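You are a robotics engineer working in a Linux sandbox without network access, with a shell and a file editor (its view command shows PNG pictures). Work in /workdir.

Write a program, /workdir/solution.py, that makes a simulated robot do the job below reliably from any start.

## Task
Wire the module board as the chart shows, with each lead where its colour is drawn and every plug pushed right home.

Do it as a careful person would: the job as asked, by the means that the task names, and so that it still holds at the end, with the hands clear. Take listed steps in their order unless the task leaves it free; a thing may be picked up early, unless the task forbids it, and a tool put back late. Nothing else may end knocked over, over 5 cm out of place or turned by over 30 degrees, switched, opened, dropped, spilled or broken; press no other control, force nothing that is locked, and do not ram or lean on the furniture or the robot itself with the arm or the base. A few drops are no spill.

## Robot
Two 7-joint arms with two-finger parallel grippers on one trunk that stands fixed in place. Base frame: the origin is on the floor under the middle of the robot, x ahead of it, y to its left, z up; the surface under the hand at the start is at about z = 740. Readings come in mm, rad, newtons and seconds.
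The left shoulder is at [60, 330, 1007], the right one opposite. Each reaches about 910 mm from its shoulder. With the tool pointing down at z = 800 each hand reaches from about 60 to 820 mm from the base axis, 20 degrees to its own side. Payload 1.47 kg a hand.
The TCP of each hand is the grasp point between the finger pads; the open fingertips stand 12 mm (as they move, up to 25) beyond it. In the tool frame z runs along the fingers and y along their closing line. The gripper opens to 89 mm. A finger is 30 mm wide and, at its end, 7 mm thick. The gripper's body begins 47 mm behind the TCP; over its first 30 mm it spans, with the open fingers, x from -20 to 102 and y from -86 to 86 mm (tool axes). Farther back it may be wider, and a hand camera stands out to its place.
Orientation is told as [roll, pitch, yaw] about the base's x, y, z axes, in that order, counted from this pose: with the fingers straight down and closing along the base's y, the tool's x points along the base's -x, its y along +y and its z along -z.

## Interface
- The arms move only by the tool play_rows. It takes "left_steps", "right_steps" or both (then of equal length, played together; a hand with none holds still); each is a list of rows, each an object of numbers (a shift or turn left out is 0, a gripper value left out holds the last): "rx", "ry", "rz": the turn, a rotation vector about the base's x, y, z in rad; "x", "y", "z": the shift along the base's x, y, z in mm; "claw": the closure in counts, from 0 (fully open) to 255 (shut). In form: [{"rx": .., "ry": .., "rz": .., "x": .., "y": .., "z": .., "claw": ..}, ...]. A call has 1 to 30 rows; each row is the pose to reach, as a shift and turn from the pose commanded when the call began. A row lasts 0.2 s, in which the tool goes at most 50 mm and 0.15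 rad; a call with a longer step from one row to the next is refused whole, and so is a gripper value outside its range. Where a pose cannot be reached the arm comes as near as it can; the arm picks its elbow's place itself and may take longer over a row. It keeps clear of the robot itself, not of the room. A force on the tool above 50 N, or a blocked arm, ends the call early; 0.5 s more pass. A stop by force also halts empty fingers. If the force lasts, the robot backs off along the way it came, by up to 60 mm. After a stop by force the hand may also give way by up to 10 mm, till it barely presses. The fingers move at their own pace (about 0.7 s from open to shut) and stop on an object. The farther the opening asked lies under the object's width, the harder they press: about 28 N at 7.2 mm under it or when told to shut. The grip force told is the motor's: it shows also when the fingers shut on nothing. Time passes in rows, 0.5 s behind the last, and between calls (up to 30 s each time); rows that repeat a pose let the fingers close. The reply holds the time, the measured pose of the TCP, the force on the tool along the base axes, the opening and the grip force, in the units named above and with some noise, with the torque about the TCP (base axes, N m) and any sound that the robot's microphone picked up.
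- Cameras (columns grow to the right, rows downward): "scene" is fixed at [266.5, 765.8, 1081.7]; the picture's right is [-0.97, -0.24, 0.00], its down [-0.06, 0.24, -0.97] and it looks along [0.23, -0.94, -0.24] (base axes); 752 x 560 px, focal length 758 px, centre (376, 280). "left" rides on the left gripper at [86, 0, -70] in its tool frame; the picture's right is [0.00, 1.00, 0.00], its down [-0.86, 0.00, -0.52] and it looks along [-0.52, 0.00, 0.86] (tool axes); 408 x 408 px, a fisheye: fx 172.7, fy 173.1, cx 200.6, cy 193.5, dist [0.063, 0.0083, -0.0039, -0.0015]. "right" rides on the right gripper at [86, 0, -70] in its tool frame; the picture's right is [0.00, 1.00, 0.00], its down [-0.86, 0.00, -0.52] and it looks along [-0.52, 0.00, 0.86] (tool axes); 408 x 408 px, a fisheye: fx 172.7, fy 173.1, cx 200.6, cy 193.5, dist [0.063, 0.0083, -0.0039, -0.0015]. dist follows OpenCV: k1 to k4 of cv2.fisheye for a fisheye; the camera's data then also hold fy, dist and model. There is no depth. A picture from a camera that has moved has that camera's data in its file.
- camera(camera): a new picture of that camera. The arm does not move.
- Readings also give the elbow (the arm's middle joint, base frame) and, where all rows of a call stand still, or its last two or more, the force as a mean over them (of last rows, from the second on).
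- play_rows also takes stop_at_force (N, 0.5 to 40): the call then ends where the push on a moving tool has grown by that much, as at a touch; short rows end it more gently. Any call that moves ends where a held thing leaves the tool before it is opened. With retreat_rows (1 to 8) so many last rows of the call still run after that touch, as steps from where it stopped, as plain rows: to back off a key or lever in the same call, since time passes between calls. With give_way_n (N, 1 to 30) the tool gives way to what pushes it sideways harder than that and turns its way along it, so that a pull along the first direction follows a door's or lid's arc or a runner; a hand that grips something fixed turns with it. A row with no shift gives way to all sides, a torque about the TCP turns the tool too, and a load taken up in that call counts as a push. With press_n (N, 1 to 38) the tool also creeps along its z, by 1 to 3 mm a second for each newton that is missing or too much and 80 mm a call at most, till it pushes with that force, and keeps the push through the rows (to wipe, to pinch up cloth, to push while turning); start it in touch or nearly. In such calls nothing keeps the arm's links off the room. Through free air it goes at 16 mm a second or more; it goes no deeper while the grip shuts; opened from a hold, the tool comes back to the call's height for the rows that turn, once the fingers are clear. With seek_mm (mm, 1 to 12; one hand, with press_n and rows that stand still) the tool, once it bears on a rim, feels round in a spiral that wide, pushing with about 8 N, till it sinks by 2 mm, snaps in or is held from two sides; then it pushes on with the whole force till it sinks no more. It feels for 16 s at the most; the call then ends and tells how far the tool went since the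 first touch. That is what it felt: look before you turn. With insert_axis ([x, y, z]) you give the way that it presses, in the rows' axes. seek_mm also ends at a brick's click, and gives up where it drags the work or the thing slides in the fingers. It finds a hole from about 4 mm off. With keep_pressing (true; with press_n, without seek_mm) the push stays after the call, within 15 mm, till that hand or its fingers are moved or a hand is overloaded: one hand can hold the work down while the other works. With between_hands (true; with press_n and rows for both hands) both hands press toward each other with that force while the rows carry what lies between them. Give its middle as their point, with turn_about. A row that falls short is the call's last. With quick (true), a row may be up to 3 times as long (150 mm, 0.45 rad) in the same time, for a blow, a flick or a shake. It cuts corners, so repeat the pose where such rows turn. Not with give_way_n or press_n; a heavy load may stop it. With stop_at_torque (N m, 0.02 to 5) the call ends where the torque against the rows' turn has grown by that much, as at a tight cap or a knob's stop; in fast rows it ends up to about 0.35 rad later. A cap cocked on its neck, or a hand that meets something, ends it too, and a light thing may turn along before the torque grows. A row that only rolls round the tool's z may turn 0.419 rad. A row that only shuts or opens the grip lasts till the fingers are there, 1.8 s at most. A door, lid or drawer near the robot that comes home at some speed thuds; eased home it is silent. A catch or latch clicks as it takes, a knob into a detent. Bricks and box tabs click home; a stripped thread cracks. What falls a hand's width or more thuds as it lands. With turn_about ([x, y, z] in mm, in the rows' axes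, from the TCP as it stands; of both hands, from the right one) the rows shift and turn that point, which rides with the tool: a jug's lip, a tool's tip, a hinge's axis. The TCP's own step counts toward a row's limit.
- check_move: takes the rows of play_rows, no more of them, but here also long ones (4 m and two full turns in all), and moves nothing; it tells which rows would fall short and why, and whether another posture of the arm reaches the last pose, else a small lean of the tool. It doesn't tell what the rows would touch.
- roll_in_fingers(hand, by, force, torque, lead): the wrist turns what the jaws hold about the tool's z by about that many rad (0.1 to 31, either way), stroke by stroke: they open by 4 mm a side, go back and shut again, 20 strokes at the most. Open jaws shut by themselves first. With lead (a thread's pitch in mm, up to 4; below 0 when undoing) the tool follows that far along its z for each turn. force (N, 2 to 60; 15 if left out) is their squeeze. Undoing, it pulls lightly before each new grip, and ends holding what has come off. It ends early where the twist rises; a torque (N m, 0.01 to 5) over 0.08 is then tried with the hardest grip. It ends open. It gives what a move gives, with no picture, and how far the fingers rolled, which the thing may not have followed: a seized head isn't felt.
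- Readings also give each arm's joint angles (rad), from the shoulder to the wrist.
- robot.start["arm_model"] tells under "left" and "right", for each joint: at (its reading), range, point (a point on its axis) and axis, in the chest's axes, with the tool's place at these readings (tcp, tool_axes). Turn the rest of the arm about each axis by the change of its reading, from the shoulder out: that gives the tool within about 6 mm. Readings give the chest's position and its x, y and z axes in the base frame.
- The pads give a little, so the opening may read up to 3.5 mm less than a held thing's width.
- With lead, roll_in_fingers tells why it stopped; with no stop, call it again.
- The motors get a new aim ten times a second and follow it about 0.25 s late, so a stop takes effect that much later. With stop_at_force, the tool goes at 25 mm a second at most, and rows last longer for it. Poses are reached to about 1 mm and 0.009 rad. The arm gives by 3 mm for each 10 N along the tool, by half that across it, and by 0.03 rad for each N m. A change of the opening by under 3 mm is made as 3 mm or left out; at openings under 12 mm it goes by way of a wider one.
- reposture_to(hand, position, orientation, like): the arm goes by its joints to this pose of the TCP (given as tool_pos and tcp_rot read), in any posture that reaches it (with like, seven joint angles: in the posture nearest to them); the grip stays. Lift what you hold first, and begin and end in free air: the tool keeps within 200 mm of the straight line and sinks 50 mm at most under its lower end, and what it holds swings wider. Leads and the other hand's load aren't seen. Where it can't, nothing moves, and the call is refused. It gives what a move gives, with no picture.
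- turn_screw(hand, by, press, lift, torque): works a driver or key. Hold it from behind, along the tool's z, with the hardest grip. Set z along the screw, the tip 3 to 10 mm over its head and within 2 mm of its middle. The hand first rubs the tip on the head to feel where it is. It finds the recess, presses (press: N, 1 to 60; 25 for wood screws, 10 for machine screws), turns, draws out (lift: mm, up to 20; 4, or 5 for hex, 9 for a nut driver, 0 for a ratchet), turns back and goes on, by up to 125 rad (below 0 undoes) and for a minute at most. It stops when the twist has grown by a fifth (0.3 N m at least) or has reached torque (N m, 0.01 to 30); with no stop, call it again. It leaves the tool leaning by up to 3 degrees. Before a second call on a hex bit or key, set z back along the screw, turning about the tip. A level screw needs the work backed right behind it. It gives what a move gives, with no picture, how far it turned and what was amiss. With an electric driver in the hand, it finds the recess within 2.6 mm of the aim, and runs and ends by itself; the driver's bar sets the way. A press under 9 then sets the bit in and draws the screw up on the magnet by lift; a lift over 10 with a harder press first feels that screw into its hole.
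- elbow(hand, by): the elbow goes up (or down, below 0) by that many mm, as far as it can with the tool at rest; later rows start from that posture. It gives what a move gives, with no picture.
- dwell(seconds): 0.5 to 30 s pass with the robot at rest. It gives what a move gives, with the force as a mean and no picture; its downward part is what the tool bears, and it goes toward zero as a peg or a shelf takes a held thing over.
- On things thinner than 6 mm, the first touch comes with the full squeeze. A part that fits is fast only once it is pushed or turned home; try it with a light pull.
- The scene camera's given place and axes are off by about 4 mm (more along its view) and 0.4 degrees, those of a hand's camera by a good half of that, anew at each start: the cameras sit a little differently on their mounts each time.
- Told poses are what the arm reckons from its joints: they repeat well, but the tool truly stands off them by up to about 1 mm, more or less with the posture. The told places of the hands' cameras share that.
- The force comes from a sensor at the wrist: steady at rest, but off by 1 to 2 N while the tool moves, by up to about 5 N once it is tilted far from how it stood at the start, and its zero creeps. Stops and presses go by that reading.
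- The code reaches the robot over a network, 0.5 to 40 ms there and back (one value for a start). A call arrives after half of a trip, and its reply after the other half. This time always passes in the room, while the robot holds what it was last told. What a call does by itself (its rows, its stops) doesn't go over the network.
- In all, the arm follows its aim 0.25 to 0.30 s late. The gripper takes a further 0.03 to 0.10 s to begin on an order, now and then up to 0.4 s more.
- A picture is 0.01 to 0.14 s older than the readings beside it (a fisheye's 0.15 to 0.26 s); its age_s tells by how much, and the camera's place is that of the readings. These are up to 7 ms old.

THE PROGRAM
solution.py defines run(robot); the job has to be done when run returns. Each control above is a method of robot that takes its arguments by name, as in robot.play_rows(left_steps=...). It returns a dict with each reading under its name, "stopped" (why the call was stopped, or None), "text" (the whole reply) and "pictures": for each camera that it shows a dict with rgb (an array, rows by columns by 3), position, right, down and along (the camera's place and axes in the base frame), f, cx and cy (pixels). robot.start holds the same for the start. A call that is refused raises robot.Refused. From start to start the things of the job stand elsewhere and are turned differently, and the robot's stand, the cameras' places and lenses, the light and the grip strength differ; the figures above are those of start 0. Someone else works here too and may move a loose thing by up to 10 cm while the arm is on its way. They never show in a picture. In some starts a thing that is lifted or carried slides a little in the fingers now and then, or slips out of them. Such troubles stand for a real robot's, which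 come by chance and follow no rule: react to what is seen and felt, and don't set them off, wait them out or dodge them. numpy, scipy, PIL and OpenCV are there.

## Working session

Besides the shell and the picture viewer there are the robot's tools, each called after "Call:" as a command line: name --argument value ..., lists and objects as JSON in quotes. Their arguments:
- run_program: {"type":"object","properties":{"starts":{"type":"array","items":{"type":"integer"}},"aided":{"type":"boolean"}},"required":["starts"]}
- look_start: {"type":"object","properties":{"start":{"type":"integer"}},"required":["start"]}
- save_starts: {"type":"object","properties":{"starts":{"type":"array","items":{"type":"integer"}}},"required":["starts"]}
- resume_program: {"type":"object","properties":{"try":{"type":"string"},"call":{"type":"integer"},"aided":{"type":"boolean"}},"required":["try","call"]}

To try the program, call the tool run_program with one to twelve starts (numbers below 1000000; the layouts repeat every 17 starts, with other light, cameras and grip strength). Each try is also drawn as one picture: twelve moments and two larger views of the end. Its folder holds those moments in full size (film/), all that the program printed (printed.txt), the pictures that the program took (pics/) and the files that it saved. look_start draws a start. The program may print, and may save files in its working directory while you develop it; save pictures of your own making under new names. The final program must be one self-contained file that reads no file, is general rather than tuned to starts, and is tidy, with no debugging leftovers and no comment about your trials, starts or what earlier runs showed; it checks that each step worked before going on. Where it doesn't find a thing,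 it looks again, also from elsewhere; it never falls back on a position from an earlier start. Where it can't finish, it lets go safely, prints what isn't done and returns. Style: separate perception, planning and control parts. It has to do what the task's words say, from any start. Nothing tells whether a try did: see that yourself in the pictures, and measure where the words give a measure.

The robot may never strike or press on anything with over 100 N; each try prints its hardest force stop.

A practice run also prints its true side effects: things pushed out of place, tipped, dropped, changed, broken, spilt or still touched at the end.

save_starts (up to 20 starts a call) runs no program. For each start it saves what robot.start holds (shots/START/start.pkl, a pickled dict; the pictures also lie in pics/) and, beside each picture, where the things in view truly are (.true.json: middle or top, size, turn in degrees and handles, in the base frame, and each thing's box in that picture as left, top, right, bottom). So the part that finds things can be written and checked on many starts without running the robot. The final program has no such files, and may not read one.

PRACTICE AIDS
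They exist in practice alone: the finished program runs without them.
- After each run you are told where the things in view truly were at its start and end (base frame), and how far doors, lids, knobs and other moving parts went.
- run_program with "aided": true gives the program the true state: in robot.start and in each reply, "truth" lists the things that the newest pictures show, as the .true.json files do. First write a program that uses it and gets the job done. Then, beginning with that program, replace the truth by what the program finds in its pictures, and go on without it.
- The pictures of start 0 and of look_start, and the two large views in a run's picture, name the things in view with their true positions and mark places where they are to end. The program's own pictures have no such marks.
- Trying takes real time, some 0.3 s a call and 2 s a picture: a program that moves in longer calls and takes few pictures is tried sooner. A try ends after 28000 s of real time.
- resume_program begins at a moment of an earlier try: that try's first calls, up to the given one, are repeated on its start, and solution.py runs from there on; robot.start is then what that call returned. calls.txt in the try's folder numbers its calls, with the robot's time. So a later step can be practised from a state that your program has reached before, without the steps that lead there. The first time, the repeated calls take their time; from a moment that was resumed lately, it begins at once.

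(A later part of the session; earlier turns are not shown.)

View /workdir/v/m.png

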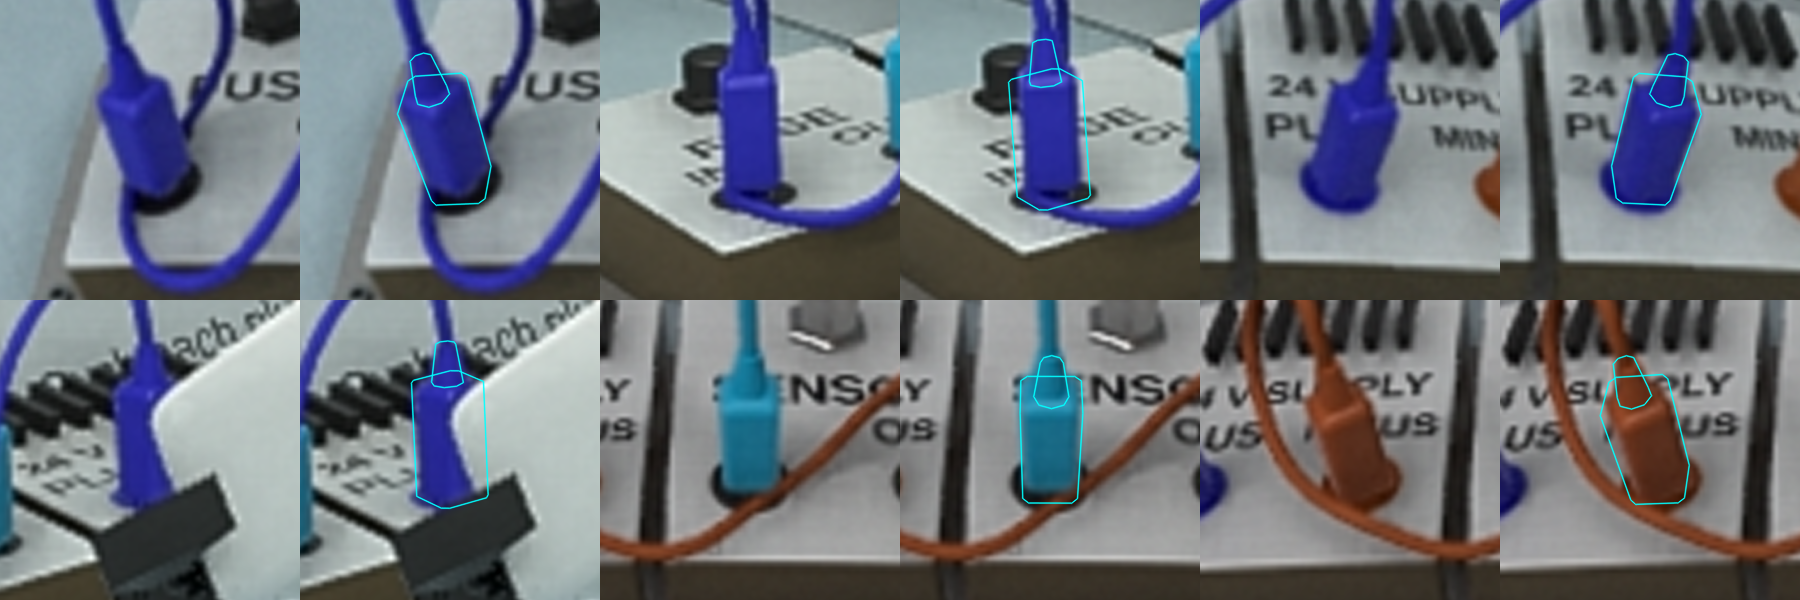

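```bash
cd /workdir && ls && wc -l src/*.py && cat src/p1.py
```

```text
ba0.py
build.py
cam0.py
e1.py
e2.py
e3.py
e4.py
e5.py
lg.sh
lib0.py
lib1.py
log.txt
mkexp.py
mont.py
old
pf.py
pics
runs
shots
sm.sh
sol.py
solution.py
src
start0
t.py
t1.py
t10.py
t11.py
t12.py
t2.py
t3.py
t4.py
t5.py
t6.py
t7.py
t8.py
t9.py
tl.py
v
vw.py
x1.py
x2.py
   60 src/dbg.py
  174 src/p1.py
  455 src/p2.py
  442 src/p3.py
  174 src/p4.py
  437 src/p5.py
 1742 total
"""Wire a module board as its chart shows, with every plug pushed home.

The hand cameras are calibrated on the board's sockets and the wiring is read off the chart.
Each plug is then taken where it lies, stood on its nose and pressed in till it clicks.
Lengths are in mm and angles in rad; a pose is a 4 x 4 matrix in the base frame.
"""
import itertools
from collections import Counter
from dataclasses import dataclass, field, replace
from functools import lru_cache

import cv2
import numpy as np
from scipy.optimize import least_squares
from scipy.spatial.transform import Rotation

# ======================================================================================
# Shapes and geometry
# ======================================================================================

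COLOURS = ("red", "yellow", "green", "blue", "black")
SIDES = {"left": 1, "right": -1}
OTHER_SIDE = {"left": "right", "right": "left"}
DEG = np.pi / 180
UP = np.array([0.0, 0.0, 1.0])
FINGERS_DOWN = np.diag([-1.0, 1.0, -1.0])
BENCH_HEIGHT = 740.0

# A plug's frame has its origin in the middle and x toward the nose.
TIP, FRONT, REAR, TAIL = 28.0, 12.0, -18.0, -28.0
BODY_HALF, NOSE_RADIUS, CORD_RADIUS = 7.0, 4.0, 2.0
CORD_LENGTH = 300.0

# The board's frame has its origin amid the row of sockets, x toward the chart and z up.
SOCKETS = np.array([[0.0, (2 - i // 2) * 98 + (-24 if i % 2 else 24), 0.0] for i in range(10)])
RING_RADIUS = 11.0
BENCH = -36.0
MODULES = np.array([[-26.0, -243.0, BENCH], [84.0, 243.0, -1.0]])
BASE_PLATE = np.array([[-31.0, -265.0, BENCH], [90.0, 265.0, BENCH + 4]])
RAISED_PARTS = np.array([[42.0, -230.0, BENCH], [86.0, 230.0, 32.0]])
WORK_ZONE = np.array([[-330.0, -480.0, BENCH], [75.0, 450.0, 90.0]])

FINGER_END, FINGER_HALF_WIDTH = 25.0, 15.0


def unit(vectors):
    vectors = np.asarray(vectors, float)
    return vectors / (np.linalg.norm(vectors, axis=-1, keepdims=True) + 1e-12)


def wrap(angle):
    return (angle + np.pi) % (2 * np.pi) - np.pi


def rotation(vector):
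    return cv2.Rodrigues(np.array(vector, float))[0]


def rotation_vector(matrix):
    return Rotation.from_matrix(matrix).as_rotvec()


def make_pose(position, axes=np.eye(3)):
    pose = np.eye(4)
    pose[:3, :3], pose[:3, 3] = axes, position
    return pose


def aimed(position, heading, pitch=0.0, roll=0.0):
    """The pose whose x axis has this heading and dips by this pitch."""
    axes = rotation([0, 0, heading]) @ rotation([0, pitch, 0]) @ rotation([roll, 0, 0])
    return make_pose(position, axes)


def heading_of(pose):
    return np.arctan2(pose[1, 0], pose[0, 0])


def pitch_of(pose):
    return -np.arcsin(np.clip(pose[2, 0], -1, 1))


def shifted(pose, shift):
    return make_pose(pose[:3, 3] + shift, pose[:3, :3])


def carried(pose, points):
    """Points given in a pose's frame, in the outer frame."""
    return np.asarray(points, float) @ pose[:3, :3].T + pose[:3, 3]


def within(pose, points):
    """Points of the outer frame, in a pose's frame."""
    return (np.asarray(points, float) - pose[:3, 3]) @ pose[:3, :3]


def distance(a, b):
    return np.linalg.norm(np.asarray(a, float) - b, axis=-1)


def box_distance(points, box):
    """Signed distance of points from a box given by its two corners."""
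    beyond = np.maximum(box[0] - points, points - box[1])
    return np.linalg.norm(np.maximum(beyond, 0), axis=-1) + np.minimum(beyond.max(axis=-1), 0)


def prism(corners, y_from, y_to, step=11.0):
    """A grid of points that fills a four-cornered (x, z) outline drawn out along y."""
    a, b, c, d = np.array(corners, float)
    u, v, w = np.meshgrid(*(np.linspace(0, 1, int(np.ceil(length / step)) + 1)
                            for length in (distance(a, b), distance(a, d), abs(y_to - y_from))))
    u, v, w = u.reshape(-1, 1), v.reshape(-1, 1), w.ravel()
    flat = (1 - v) * ((1 - u) * a + u * b) + v * ((1 - u) * d + u * c)
    return np.column_stack([flat[:, 0], y_from + w * (y_to - y_from), flat[:, 1]])


def block(x_from, x_to, y_from, y_to, z_from, z_to, step=11.0):
    corners = [(x_from, z_from), (x_to, z_from), (x_to, z_to), (x_from, z_to)]
    return prism(corners, y_from, y_to, step)


@lru_cache(maxsize=None)
def hand_parts(gap):
    """The convex parts of a hand at this opening, as points in the tool frame."""
    inner, wide = gap / 2, FINGER_HALF_WIDTH
    finger = [block(-wide, wide, inner, inner + 7, 17, FINGER_END, 5),
              block(-wide, wide, inner, inner + 13, -12, 17, 8),
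              block(-13, 13, inner, inner + 22, -28, -12),
              block(-10, 10, 4, inner + 51, -50, -28)]
    return finger + [part * [1, -1, 1] for part in finger] + [
        block(-25, 35, -54, 54, -150, -47, 18),
        block(-56, -30, -15, 15, -118, -80, 15),
        prism([(74, -73), (95, -62), (111, -84), (91, -96)], -12, 12),
        prism([(35, -112), (88, -82), (93, -91), (40, -122)], -5, 5)]


def circle(x, radius, count=8):
    angles = np.arange(count) * 2 * np.pi / count
    return np.column_stack([np.full(count, x), radius * np.cos(angles), radius * np.sin(angles)])


def rounded_square(x, half, corner):
    flat = half - corner
    return np.array([(x, a * y, b * z) for y, z in ((half, flat), (flat, half))
                     for a in (-1, 1) for b in (-1, 1)])


PLUG_PARTS = (np.vstack([rounded_square(x, BODY_HALF, 1.5) for x in (REAR, FRONT)]),
              np.vstack([circle(FRONT, NOSE_RADIUS), circle(TIP, NOSE_RADIUS)]),
              np.vstack([circle(REAR, NOSE_RADIUS), circle(TAIL, 2.5)]),
              np.vstack([circle(TAIL, CORD_RADIUS), circle(TAIL - 9, CORD_RADIUS)]))


@dataclass(eq=False)
class Plug:
    colour: str
    pose: np.ndarray
    match: float = 1.0

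    @property
    def middle(self):
        return self.pose[:3, 3]

    @property
    def axis(self):
        return self.pose[:3, 0]


class Unfinished(Exception):
    """The job cannot be carried on."""


class Setback(Exception):
    """A step went wrong in a way that a new attempt may mend."""
```

```bash
cd /workdir && cat src/p2.py
```

```text
# ======================================================================================
# Perception
# ======================================================================================

def sample(image, pixels):
    """The image's values at these (column, row) places; zero outside it."""
    flat = pixels.reshape(-1, 2).astype(np.float32)
    padded = np.resize(flat, (-(-len(flat) // 1024), 1024, 2))
    values = cv2.remap(image, padded, None, cv2.INTER_LINEAR, borderValue=0)
    depth = image.shape[2:]
    return values.reshape(-1, *depth)[:len(flat)].reshape(pixels.shape[:-1] + depth)


def smoothstep(values, low, high):
    return np.clip((values - low) / (high - low), 0, 1).astype(np.float32)


def colour_evidence(rgb, colour, free, span):
    """How surely each white-balanced pixel has this colour; span is the widest black thing."""
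    red, green, blue = cv2.split(rgb)
    value = np.maximum(np.maximum(red, green), blue) + 6
    if colour == "black":
        kernel = np.ones((span | 1, span | 1), np.uint8)
        surround = np.where(free, cv2.blur(value, (3, 3)), np.median(value[free]) if free.any() else 1)
        surround = cv2.morphologyEx(surround.astype(np.float32), cv2.MORPH_CLOSE, kernel)
        chroma = (value - 6 - np.minimum(np.minimum(red, green), blue)) / (value + 20)
        return smoothstep(value / surround, 0.68, 0.42) * smoothstep(chroma, 0.34, 0.22)
    lead, low, high = {"red": (red - np.maximum(green, blue), 0.24, 0.52),
                       "yellow": (np.minimum(red, green) - blue, 0.22, 0.48),
                       "green": (green - np.maximum(red, blue), 0.05, 0.27),
                       "blue": (blue - np.maximum(red, green), 0.08, 0.36)}[colour]
    return smoothstep(lead / value, low, high)


class View:
    """A picture, the camera that took it, and which of its pixels the robot leaves free."""

    def __init__(self, camera, picture, robot_parts=()):
        self.camera = camera
        self.rgb = np.asarray(picture["rgb"], np.float32)
        self.shape = self.rgb.shape[:2]
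        self.told = make_pose(picture["position"],
                              np.array([picture[k] for k in ("right", "down", "along")]).T)
        self.pose = self.told
        self.focal = (picture["f"], picture.get("fy", picture["f"]))
        self.centre = (picture["cx"], picture["cy"])
        self.fisheye = tuple(picture["dist"]) if picture.get("model") == "fisheye" else ()
        self.robot_parts = robot_parts

    def remount(self, error):
        """Correct the camera's told place by a shift and a turn in its own axes."""
        self.pose = self.told @ make_pose(error[:3], rotation(error[3:]))

    def project(self, points):
        local = within(self.pose, points)
        if not self.fisheye:
            return local[..., :2] / np.maximum(local[..., 2:], 1) * self.focal + self.centre
        radius = np.hypot(local[..., 0], local[..., 1]) + 1e-9
        angle = np.minimum(np.arctan2(radius, local[..., 2]), 1.7)
        scale = angle * np.polyval(self.fisheye[::-1] + (1,), angle * angle) / radius
        return local[..., :2] * scale[..., None] * self.focal + self.centre

    def pixel_size(self, point):
        return distance(point, self.pose[:3, 3]) / self.focal[0]

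    def covered_by(self, parts, margin):
        """The pixels that convex parts cover, widened by a margin in pixels."""
        mask = np.zeros(self.shape, np.uint8)
        for points in parts:
            ahead = points[within(self.pose, points)[:, 2] > 12]
            if len(ahead) > 2:
                outline = np.clip(self.project(ahead), -3000, 3000).round().astype(np.int32)
                cv2.fillConvexPoly(mask, cv2.convexHull(outline), 1)
        return cv2.dilate(mask, np.ones((2 * margin + 1,) * 2, np.uint8)) > 0

    def free_pixels(self):
        free = ~self.covered_by(self.robot_parts, 2)
        if self.fisheye:
            rows, columns = np.indices(self.shape)
            free &= np.hypot(columns - self.centre[0], rows - self.centre[1]) < 1.16 * self.focal[0]
        return free.astype(np.float32)

    def flattened(self, plane, xs, ys):
        """The picture laid onto a grid in a pose's x-y plane, and where that grid is in view."""
        x, y = np.meshgrid(xs, ys)
        pixels = self.project(carried(plane, np.dstack([x, y, np.zeros_like(x)])))
        return sample(self.rgb, pixels), sample(self.free_pixels(), pixels) > 0.9


# ---- The board and the cameras' mounts -----------------------------------------------

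def find_rings(view, plane, xs, ys):
    """The middles of the dark or coloured socket rings that lie on a 1 mm grid in a plane."""
    flat, seen = view.flattened(plane, xs, ys)
    grey = flat.min(axis=2)
    reach = int(RING_RADIUS) + 4
    radius = np.hypot(*np.mgrid[-reach:reach + 1, -reach:reach + 1])
    template = smoothstep(radius, RING_RADIUS - 1, RING_RADIUS + 1)
    band = ((radius > 6) & (radius < reach)).astype(np.float32)
    score = np.nan_to_num(cv2.matchTemplate(grey, template, cv2.TM_CCOEFF_NORMED, mask=band))
    score[np.abs(score) > 1.01] = 0
    peaks = (score == cv2.dilate(score, np.ones((21, 21), np.uint8))) & (score > 0.85)
    middles = []
    for j, i in np.argwhere(peaks[1:-1, 1:-1]) + 1:
        window = np.s_[j:j + 2 * reach + 1, i:i + 2 * reach + 1]
        if seen[window][band > 0].all() and grey[window].std() > 0.2 * grey[window].mean():
            di, dj = (0.5 * (a - c) / min(a - 2 * b + c, -1e-6)
                      for a, b, c in (score[j, i - 1:i + 2], score[j - 1:j + 2, i]))
            middles.append([xs[i + reach] + di, ys[j + reach] + dj, 0])
    return carried(plane, np.reshape(middles, (-1, 3)))


def find_board(views):
    """The board's rough pose, or None unless both ends of the socket row are certain."""
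    plane = make_pose([0, 0, BENCH_HEIGHT - BENCH])
    rings = np.vstack([find_rings(view, plane, np.arange(430.0, 880), np.arange(-520.0, 520))
                       for view in views])
    guesses = []
    for ring, socket, heading in itertools.product(rings, SOCKETS, np.arange(-20, 21) * DEG):
        board = aimed(ring - rotation([0, 0, heading]) @ socket, heading)
        misses = distance(carried(board, SOCKETS)[:, None], rings).min(axis=1)
        if max(misses[0], misses[-1]) < 20:
            guesses.append((np.maximum(0, 1 - misses / 25).sum(), board))
    score, board = max(guesses, key=lambda guess: guess[0], default=(0, None))
    return board if score > 5 else None


def sight_sockets(view, board):
    """Which sockets a view shows, and at which pixels."""
    rings = find_rings(view, board, np.arange(-40.0, 41), np.arange(-265.0, 266))
    misses = distance(rings[:, None], carried(board, SOCKETS))
    near = misses.min(axis=1) < 18
    return misses.argmin(axis=1)[near], view.project(rings[near])


def calibrate(views, board, height_spread):
    """The board's exact pose and each camera's mount error, from the sockets in many views."""
    cameras = sorted({view.camera for view in views})
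    mount_spread = [2, 2, 4, 0.006, 0.006, 0.006]
    spread = np.r_[50, 50, height_spread, 0.3, np.tile(mount_spread, len(cameras))]
    guess = np.r_[board[:3, 3], heading_of(board), np.zeros(6 * len(cameras))]

    def unpack(scaled):
        values = guess + scaled * spread
        mounts = dict(zip(cameras, values[4:].reshape(-1, 6)))
        for view in views:
            view.remount(mounts[view.camera])
        return aimed(values[:3], values[3]), mounts

    def misses(scaled):
        sockets = carried(unpack(scaled)[0], SOCKETS)
        seen = [(view.project(sockets[numbers]) - pixels).ravel()
                for view, (numbers, pixels) in zip(views, sightings)]
        return np.concatenate(seen + [0.25 * scaled])

    scaled = np.zeros(len(guess))
    for _ in range(2):
        sightings = [sight_sockets(view, board) for view in views]
        scaled = least_squares(misses, scaled, loss="soft_l1", f_scale=0.3).x
        board, mounts = unpack(scaled)
    useful = Counter(view.camera for view, (numbers, _) in zip(views, sightings) if len(numbers) > 2)
    return board, mounts, useful


def white_of(views, board):
    """A camera's colour cast, from the board's neutral top."""
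    spots = carried(board, [(x, y + 16 * side, 0) for _, y, _ in SOCKETS
                            for side in (-1, 1) for x in (-14, 8)])
    colours = []
    for view in views:
        pixels = view.project(spots)
        colours.append(sample(view.rgb, pixels)[sample(view.free_pixels(), pixels) > 0.9])
    colours = np.vstack(colours)
    bright = colours[colours.sum(axis=1) >= np.median(colours.sum(axis=1))]
    return np.median(bright / bright.mean(axis=1, keepdims=True), axis=0).astype(np.float32)


# ---- The chart -----------------------------------------------------------------------

def read_chart(view, board, white):
    """The colours of the chart's ten socket dots from left to right, or None."""
    sheet = board @ aimed([130, 0, BENCH], 0, -64 * DEG)
    flat, seen = view.flattened(sheet, np.arange(40.0, 400), np.arange(520.0, -520, -1))
    dots = []
    for colour in COLOURS:
        blobs = cv2.GaussianBlur(colour_evidence(flat / white, colour, seen, 31) * seen, None, 3)
        peaks = (blobs == cv2.dilate(blobs, np.ones((15, 15), np.uint8))) & (blobs > 0.65)
        dots += [(blobs[j, i], colour, (j, i)) for j, i in np.argwhere(peaks)]
    dots = sorted(sorted(dots, reverse=True)[:60], key=lambda dot: dot[2][0])
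    places = np.array([dot[2] for dot in dots], float)
    rows = []
    for first, last in itertools.combinations(range(len(dots)), 2):
        length, along = distance(places[last], places[first]), unit(places[last] - places[first])
        if not 200 < length < 520 or along[0] < 0.9:
            continue
        offsets = places[first:last + 1] - places[first]
        members = first + np.flatnonzero(np.abs(offsets @ [along[1], -along[0]]) < 4)
        colours = [dots[k][1] for k in members]
        if sorted(colours) == sorted(2 * COLOURS):
            steps = np.diff(places[members] @ along) + 1e-6
            if np.abs(np.log(np.abs(steps[1:] / steps[:-1]))).max() < 0.3:
                rows.append((sum(dots[k][0] for k in members), tuple(colours)))
    return max(rows)[1] if rows else None


# ---- The plugs -----------------------------------------------------------------------

@lru_cache(maxsize=None)
def board_marks(colour):
    """The parts of the board that could pass for a plug of this colour, in the board's frame."""
    edges = np.linspace(MODULES[0, 1], MODULES[1, 1], 11)
    marks = [circle(0, RING_RADIUS + 1, 12)[:, ::-1] + socket for socket in SOCKETS]
    marks += [block(*RAISED_PARTS[:, 0], a, b, 0, RAISED_PARTS[1, 2], 50)
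              for a, b in zip(edges, edges[1:])]
    if colour in ("black", "blue"):
        marks += [block(BASE_PLATE[0, 0], MODULES[0, 0], a, b, BENCH, -2, 50)
                  for a, b in zip(edges, edges[1:])]
        marks += [block(*MODULES[:, 0], y - 2, y + 2, -3 if abs(y) < 200 else BENCH, -2, 50)
                  for y in edges[::2]]
    return marks


class Sight:
    """What one view shows of one colour, and where the view can tell."""

    def __init__(self, view, colour, white, board, ignore=()):
        self.view = view
        free = view.free_pixels()
        self.value = colour_evidence(view.rgb / white, colour, free > 0, 45 if view.fisheye else 35)
        marks = [carried(board, mark) for mark in board_marks(colour)]
        marks += [carried(plug.pose, part) for plug in ignore for part in PLUG_PARTS]
        self.known = free * ~view.covered_by(marks, 1)
        self.both = np.dstack([self.value * self.known, self.known])

    def at(self, points):
        """Evidence (times its certainty) and certainty at points in space."""
        return np.moveaxis(sample(self.both, self.view.project(points)), -1, 0)

    def weight(self, point):
        """How exactly this view places a thing at this point, per mm."""
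        mount_error = 0.5 if self.view.fisheye else 1.5
        return 1 / np.hypot(mount_error, 0.5 * self.view.pixel_size(point))


def likely_middles(sights, board):
    """Points that look like the inside of a plug's body from every view that shows them."""
    step = 3.0
    x, y = np.meshgrid(*(np.arange(low, high, step) for low, high in WORK_ZONE.T[:2]))
    found = []
    for height in BENCH + BODY_HALF + np.array([0, 6, 13, 20, 28, 36, 45, 55, 67, 80]):
        points = carried(board, np.dstack([x, y, np.full_like(x, height)]))
        shown = np.array([[cv2.GaussianBlur(layer, None, 3.5 / step) for layer in sight.at(points)]
                          for sight in sights])
        lacking = (shown[:, 1] - shown[:, 0]).max(axis=0)
        score = shown[:, 0].sum(axis=0) / (shown[:, 1].sum(axis=0) + 0.3) - 0.5 * lacking
        clear = box_distance(within(board, points), MODULES) > BODY_HALF - 3
        good = clear & (score > 0.36) & (score > cv2.dilate(score, np.ones((5, 5), np.uint8)) - 0.08)
        found.append(np.column_stack([points[good], score[good] - 0.002 * (height - BENCH)]))
    found = np.vstack(found)
    return found[np.argsort(-found[:, 3])[:260], :3]


# Probes on and around a plug: along its axis, across it, and whether the plug is there.
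PROBES = np.array([(s, across, 1) for s in (-14, -3, 8) for across in (-4, 4)]
                  + [(s, 0, 1) for s in (-34, -24, 16, 20, 25)]
                  + [(s, side * across, -1) for side in (-1, 1)
                     for s, across in ((-27, 8), (-12, 13), (6, 13), (22, 9))]
                  + [(35, 0, -1), (39, 0, -1)], float)


def plug_guesses(sights, board, middles):
    """Rough plug poses as (score, middle, heading, pitch), the best first."""
    if not len(middles):
        return []
    angles = np.array([(heading, pitch * DEG) for pitch in (-40, -20, 0, 20, 40, 60, 80)
                       for heading in np.arange(0, 360, 12 / np.cos(pitch * DEG)) * DEG])
    axes = Rotation.from_euler("ZY", angles).apply([1, 0, 0])
    total, weight = np.zeros((2, len(middles), len(axes)))
    for sight in sights:
        across = np.cross(axes, unit(middles - sight.view.pose[:3, 3])[:, None])
        points = (middles[:, None, None] + axes[:, None] * PROBES[:, :1]
                  + unit(across)[:, :, None] * PROBES[:, 1:2])
        value, known = sight.at(points)
        trust = sight.weight(middles)[:, None] * np.linalg.norm(across, axis=-1)
        total += trust * ((2 * value - known) @ PROBES[:, 2])
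        weight += trust * (0.7 * known.sum(axis=-1) + 0.3 * len(PROBES))
    height = within(board, middles)[:, 2:] - BENCH - BODY_HALF
    sunk = np.maximum(0, TIP * np.abs(axes[:, 2]) - 4 - height)
    score = total / weight - 0.02 * sunk - 0.001 * height - 0.05 * np.abs(axes[:, 2])
    best = score.argmax(axis=1)
    return sorted(((score[k, b], middles[k], *angles[b]) for k, b in enumerate(best)),
                  key=lambda guess: -guess[0])


def outline_distance(view, poses, pixels):
    """How many pixels outside the outline of some plugs these pixels are."""
    nearest = np.inf
    for pose, part in itertools.product(poses, PLUG_PARTS):
        corners = view.project(carried(pose, part))
        corners = corners[cv2.convexHull(corners.astype(np.float32), returnPoints=False).ravel()]
        outward = unit(np.roll(corners, -1, axis=0) - corners)[:, ::-1] * [1, -1]
        nearest = np.minimum(nearest, (pixels @ outward.T - (corners * outward).sum(axis=1)).max(axis=1))
    return nearest


class Patch:
    """The pixels of a sight around some plugs, for comparing them with the plugs' outline."""

    def __init__(self, sight, poses):
        view = self.view = sight.view
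        middle = poses[0][:3, 3]
        margin = 1.5 + 4 / view.pixel_size(middle)
        corners = view.project(np.vstack([carried(pose, np.vstack(PLUG_PARTS[:3])) for pose in poses]))
        low = np.clip(corners.min(axis=0) - margin, 0, view.shape[::-1]).astype(int)
        high = np.clip(corners.max(axis=0) + margin + 1, 0, view.shape[::-1]).astype(int)
        pixels = np.mgrid[low[0]:high[0], low[1]:high[1]].reshape(2, -1).T
        near = outline_distance(view, poses, pixels) < margin
        known = sight.known[pixels[:, 1], pixels[:, 0]] > 0
        self.pixels = pixels[near & known]
        self.value = sight.value[self.pixels[:, 1], self.pixels[:, 0]]
        self.shown = len(self.pixels) / max(1, near.sum())
        self.trust = sight.weight(middle)
        self.scale = 0.25 * view.pixel_size(middle) ** 1.5 * self.trust

    def outline(self, poses):
        return 0.5 - 0.5 * np.tanh(outline_distance(self.view, poses, self.pixels) / 1.1)

    def misses(self, poses):
        return self.scale * (self.outline(poses) - self.value)

    def match(self, poses):
        outline = self.outline(poses)
        common = np.minimum(outline, self.value).sum()
        return common / (outline.sum() + 0.5 * (self.value.sum() - common) + 1e-6)


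def patches_around(sights, poses):
    return [patch for patch in (Patch(sight, poses) for sight in sights) if patch.shown > 0.15]


def outline_match(sights, poses):
    """How well plugs in these poses agree with the sights, from 0 to 1."""
    patches = patches_around(sights, poses)
    trust = [patch.trust * patch.shown for patch in patches]
    return np.dot(trust, [patch.match(poses) for patch in patches]) / (sum(trust) + 0.03)


def fit_outline(sights, poses_of, spread):
    """Fit poses_of(values) to the sights, each value being about zero within its spread."""
    scaled = np.zeros(len(spread))
    for _ in range(2):
        patches = patches_around(sights, poses_of(scaled * spread))

        def misses(trial):
            poses = poses_of(trial * spread)
            return np.concatenate([patch.misses(poses) for patch in patches] + [trial])

        scaled = least_squares(misses, scaled, ftol=2e-3, max_nfev=10).x
    poses = poses_of(scaled * spread)
    return poses, outline_match(sights, poses)


def fit_lying(sights, poses):
    """Fit plugs that lie flat by sliding and turning them."""
    return fit_outline(sights, lambda values: [pose @ aimed([x, y, 0], turn) for pose, (x, y, turn)
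                                               in zip(poses, values.reshape(-1, 3))],
                       np.tile([8, 8, 0.4], len(poses)))


def fit_plug(sights, board, middle, heading, pitch):
    """The plug pose near a guess that fits the sights best, and how well it matches them."""
    (pose,), match = fit_outline(
        sights, lambda v: [aimed(middle + v[:3], heading + v[3], pitch + v[4], v[5])],
        np.array([8, 8, 4, 0.4, 0.2, 0.15]))
    resting = board[2, 3] + BENCH + BODY_HALF
    if pose[2, 3] - resting + 0.5 * TIP * abs(pose[2, 0]) < 3:
        (pose,), match = fit_lying(sights, [aimed(np.r_[pose[:2, 3], resting], heading_of(pose))])
    return pose, match


def oddness(board, pose):
    """How much less credible a pose is for floating in the air or having its nose up."""
    x, _, height = within(board, pose[:3, 3])
    floating = height - BENCH - BODY_HALF - TIP * abs(pose[2, 0]) if x < MODULES[0, 0] - 20 else 0
    return 0.12 * smoothstep(floating, 8, 25) + 0.06 * smoothstep(pose[2, 0], 0.05, 0.2)


def fit_either_way(colour, sights, board, middle, heading, pitch):
    """The better of the fits with the nose at the one end or at the other."""
    ahead = fit_plug(sights, board, middle, heading, pitch)
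    pose = ahead[0]
    behind = fit_plug(sights, board, carried(pose, [FRONT + REAR, 0, 0]),
                      heading_of(pose) + np.pi, abs(pitch_of(pose)) * (pitch_of(pose) < 0))
    return max((Plug(colour, pose, match - oddness(board, pose)) for pose, match in (ahead, behind)),
               key=lambda plug: plug.match)


def find_touching(colour, sights, board, middles):
    """Two plugs that lie flat against each other, in the cluster that these points lie in."""
    resting = middles[np.abs(within(board, middles)[:, 2] - BENCH - BODY_HALF) < 1]
    if not len(resting):
        return []
    grid = np.mgrid[-30:31:3, -30:31:3, 0:1].reshape(3, -1).T
    poses = np.array([aimed(resting[0] + offset, heading) for offset in grid
                      for heading in np.arange(0, 360, 12) * DEG])
    inside = PROBES[PROBES[:, 2] > 0, :2]
    points = poses[:, None, :3, 3] + inside @ poses[:, :3, :2].transpose(0, 2, 1)
    score = sum(sight.weight(resting[0]) * (sight.at(points) * [[[2]], [[-1]]]).sum(axis=(0, 2))
                for sight in sights)
    poses = poses[np.argsort(-score)[:200]]
    patches = patches_around(sights, poses)
    if not patches:
        return []
    outlines = np.array([np.concatenate([patch.scale * patch.outline([pose]) for patch in patches])
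                         for pose in poses])
    overlap = outlines @ outlines.T
    alone = overlap.diagonal() - 2 * outlines @ np.concatenate([p.scale * p.value for p in patches])
    misfit = alone + alone[:, None] + 1.2 * overlap
    misfit[distance(poses[:, None, :3, 3], poses[:, :3, 3]) < 11] = np.inf
    pair, match = fit_lying(sights, poses[list(np.unravel_index(misfit.argmin(), misfit.shape))])
    apart = distance(pair[0][:3, 3], pair[1][:3, 3]) > 11
    return [Plug(colour, pose, match) for pose in pair if apart]


def find_plugs(colour, sights, board, count):
    """Up to so many loose plugs of a colour, the surest first."""
    middles = likely_middles(sights, board)
    guesses, plugs = plug_guesses(sights, board, middles), []
    for _ in range(count + 2):
        if not guesses or guesses[0][0] < 0.3 or sum(p.match > 0.75 for p in plugs) >= count:
            break
        _, middle, heading, pitch = guesses[0]
        plug = fit_either_way(colour, sights, board, middle, heading, pitch)
        if plug.match > 0.55 and all(distance(plug.middle, p.middle) > 11 for p in plugs):
            plugs.append(plug)
        taken = np.array([[REAR - 4, -10, -14], [FRONT + 6, 10, 14]])
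        guesses = [guess for guess in guesses if distance(guess[1], middle) > 8
                   and box_distance(within(plug.pose, guess[1]), taken) > 0]
    plugs = sorted(plugs, key=lambda plug: -plug.match)[:count]
    if count == 2 and (len(plugs) < 2 or plugs[1].match < 0.72
                       or distance(plugs[0].middle, plugs[1].middle) < 30):
        pair = find_touching(colour, sights, board, middles)
        if pair and pair[0].match > max([0.7] + [plug.match - 0.02 for plug in plugs]):
            return pair
    return plugs


def fit_standing(sights, home):
    """How far a plug stands proud of its home in a socket, and its match."""
    fits = [fit_outline(sights, lambda v: [shifted(home, v + proud * UP)], np.array([0.4, 0.4, 5]))
            for proud in (0, 6)]
    (pose,), match = max(fits, key=lambda fit: fit[1])
    return pose[2, 3] - home[2, 3], match
```

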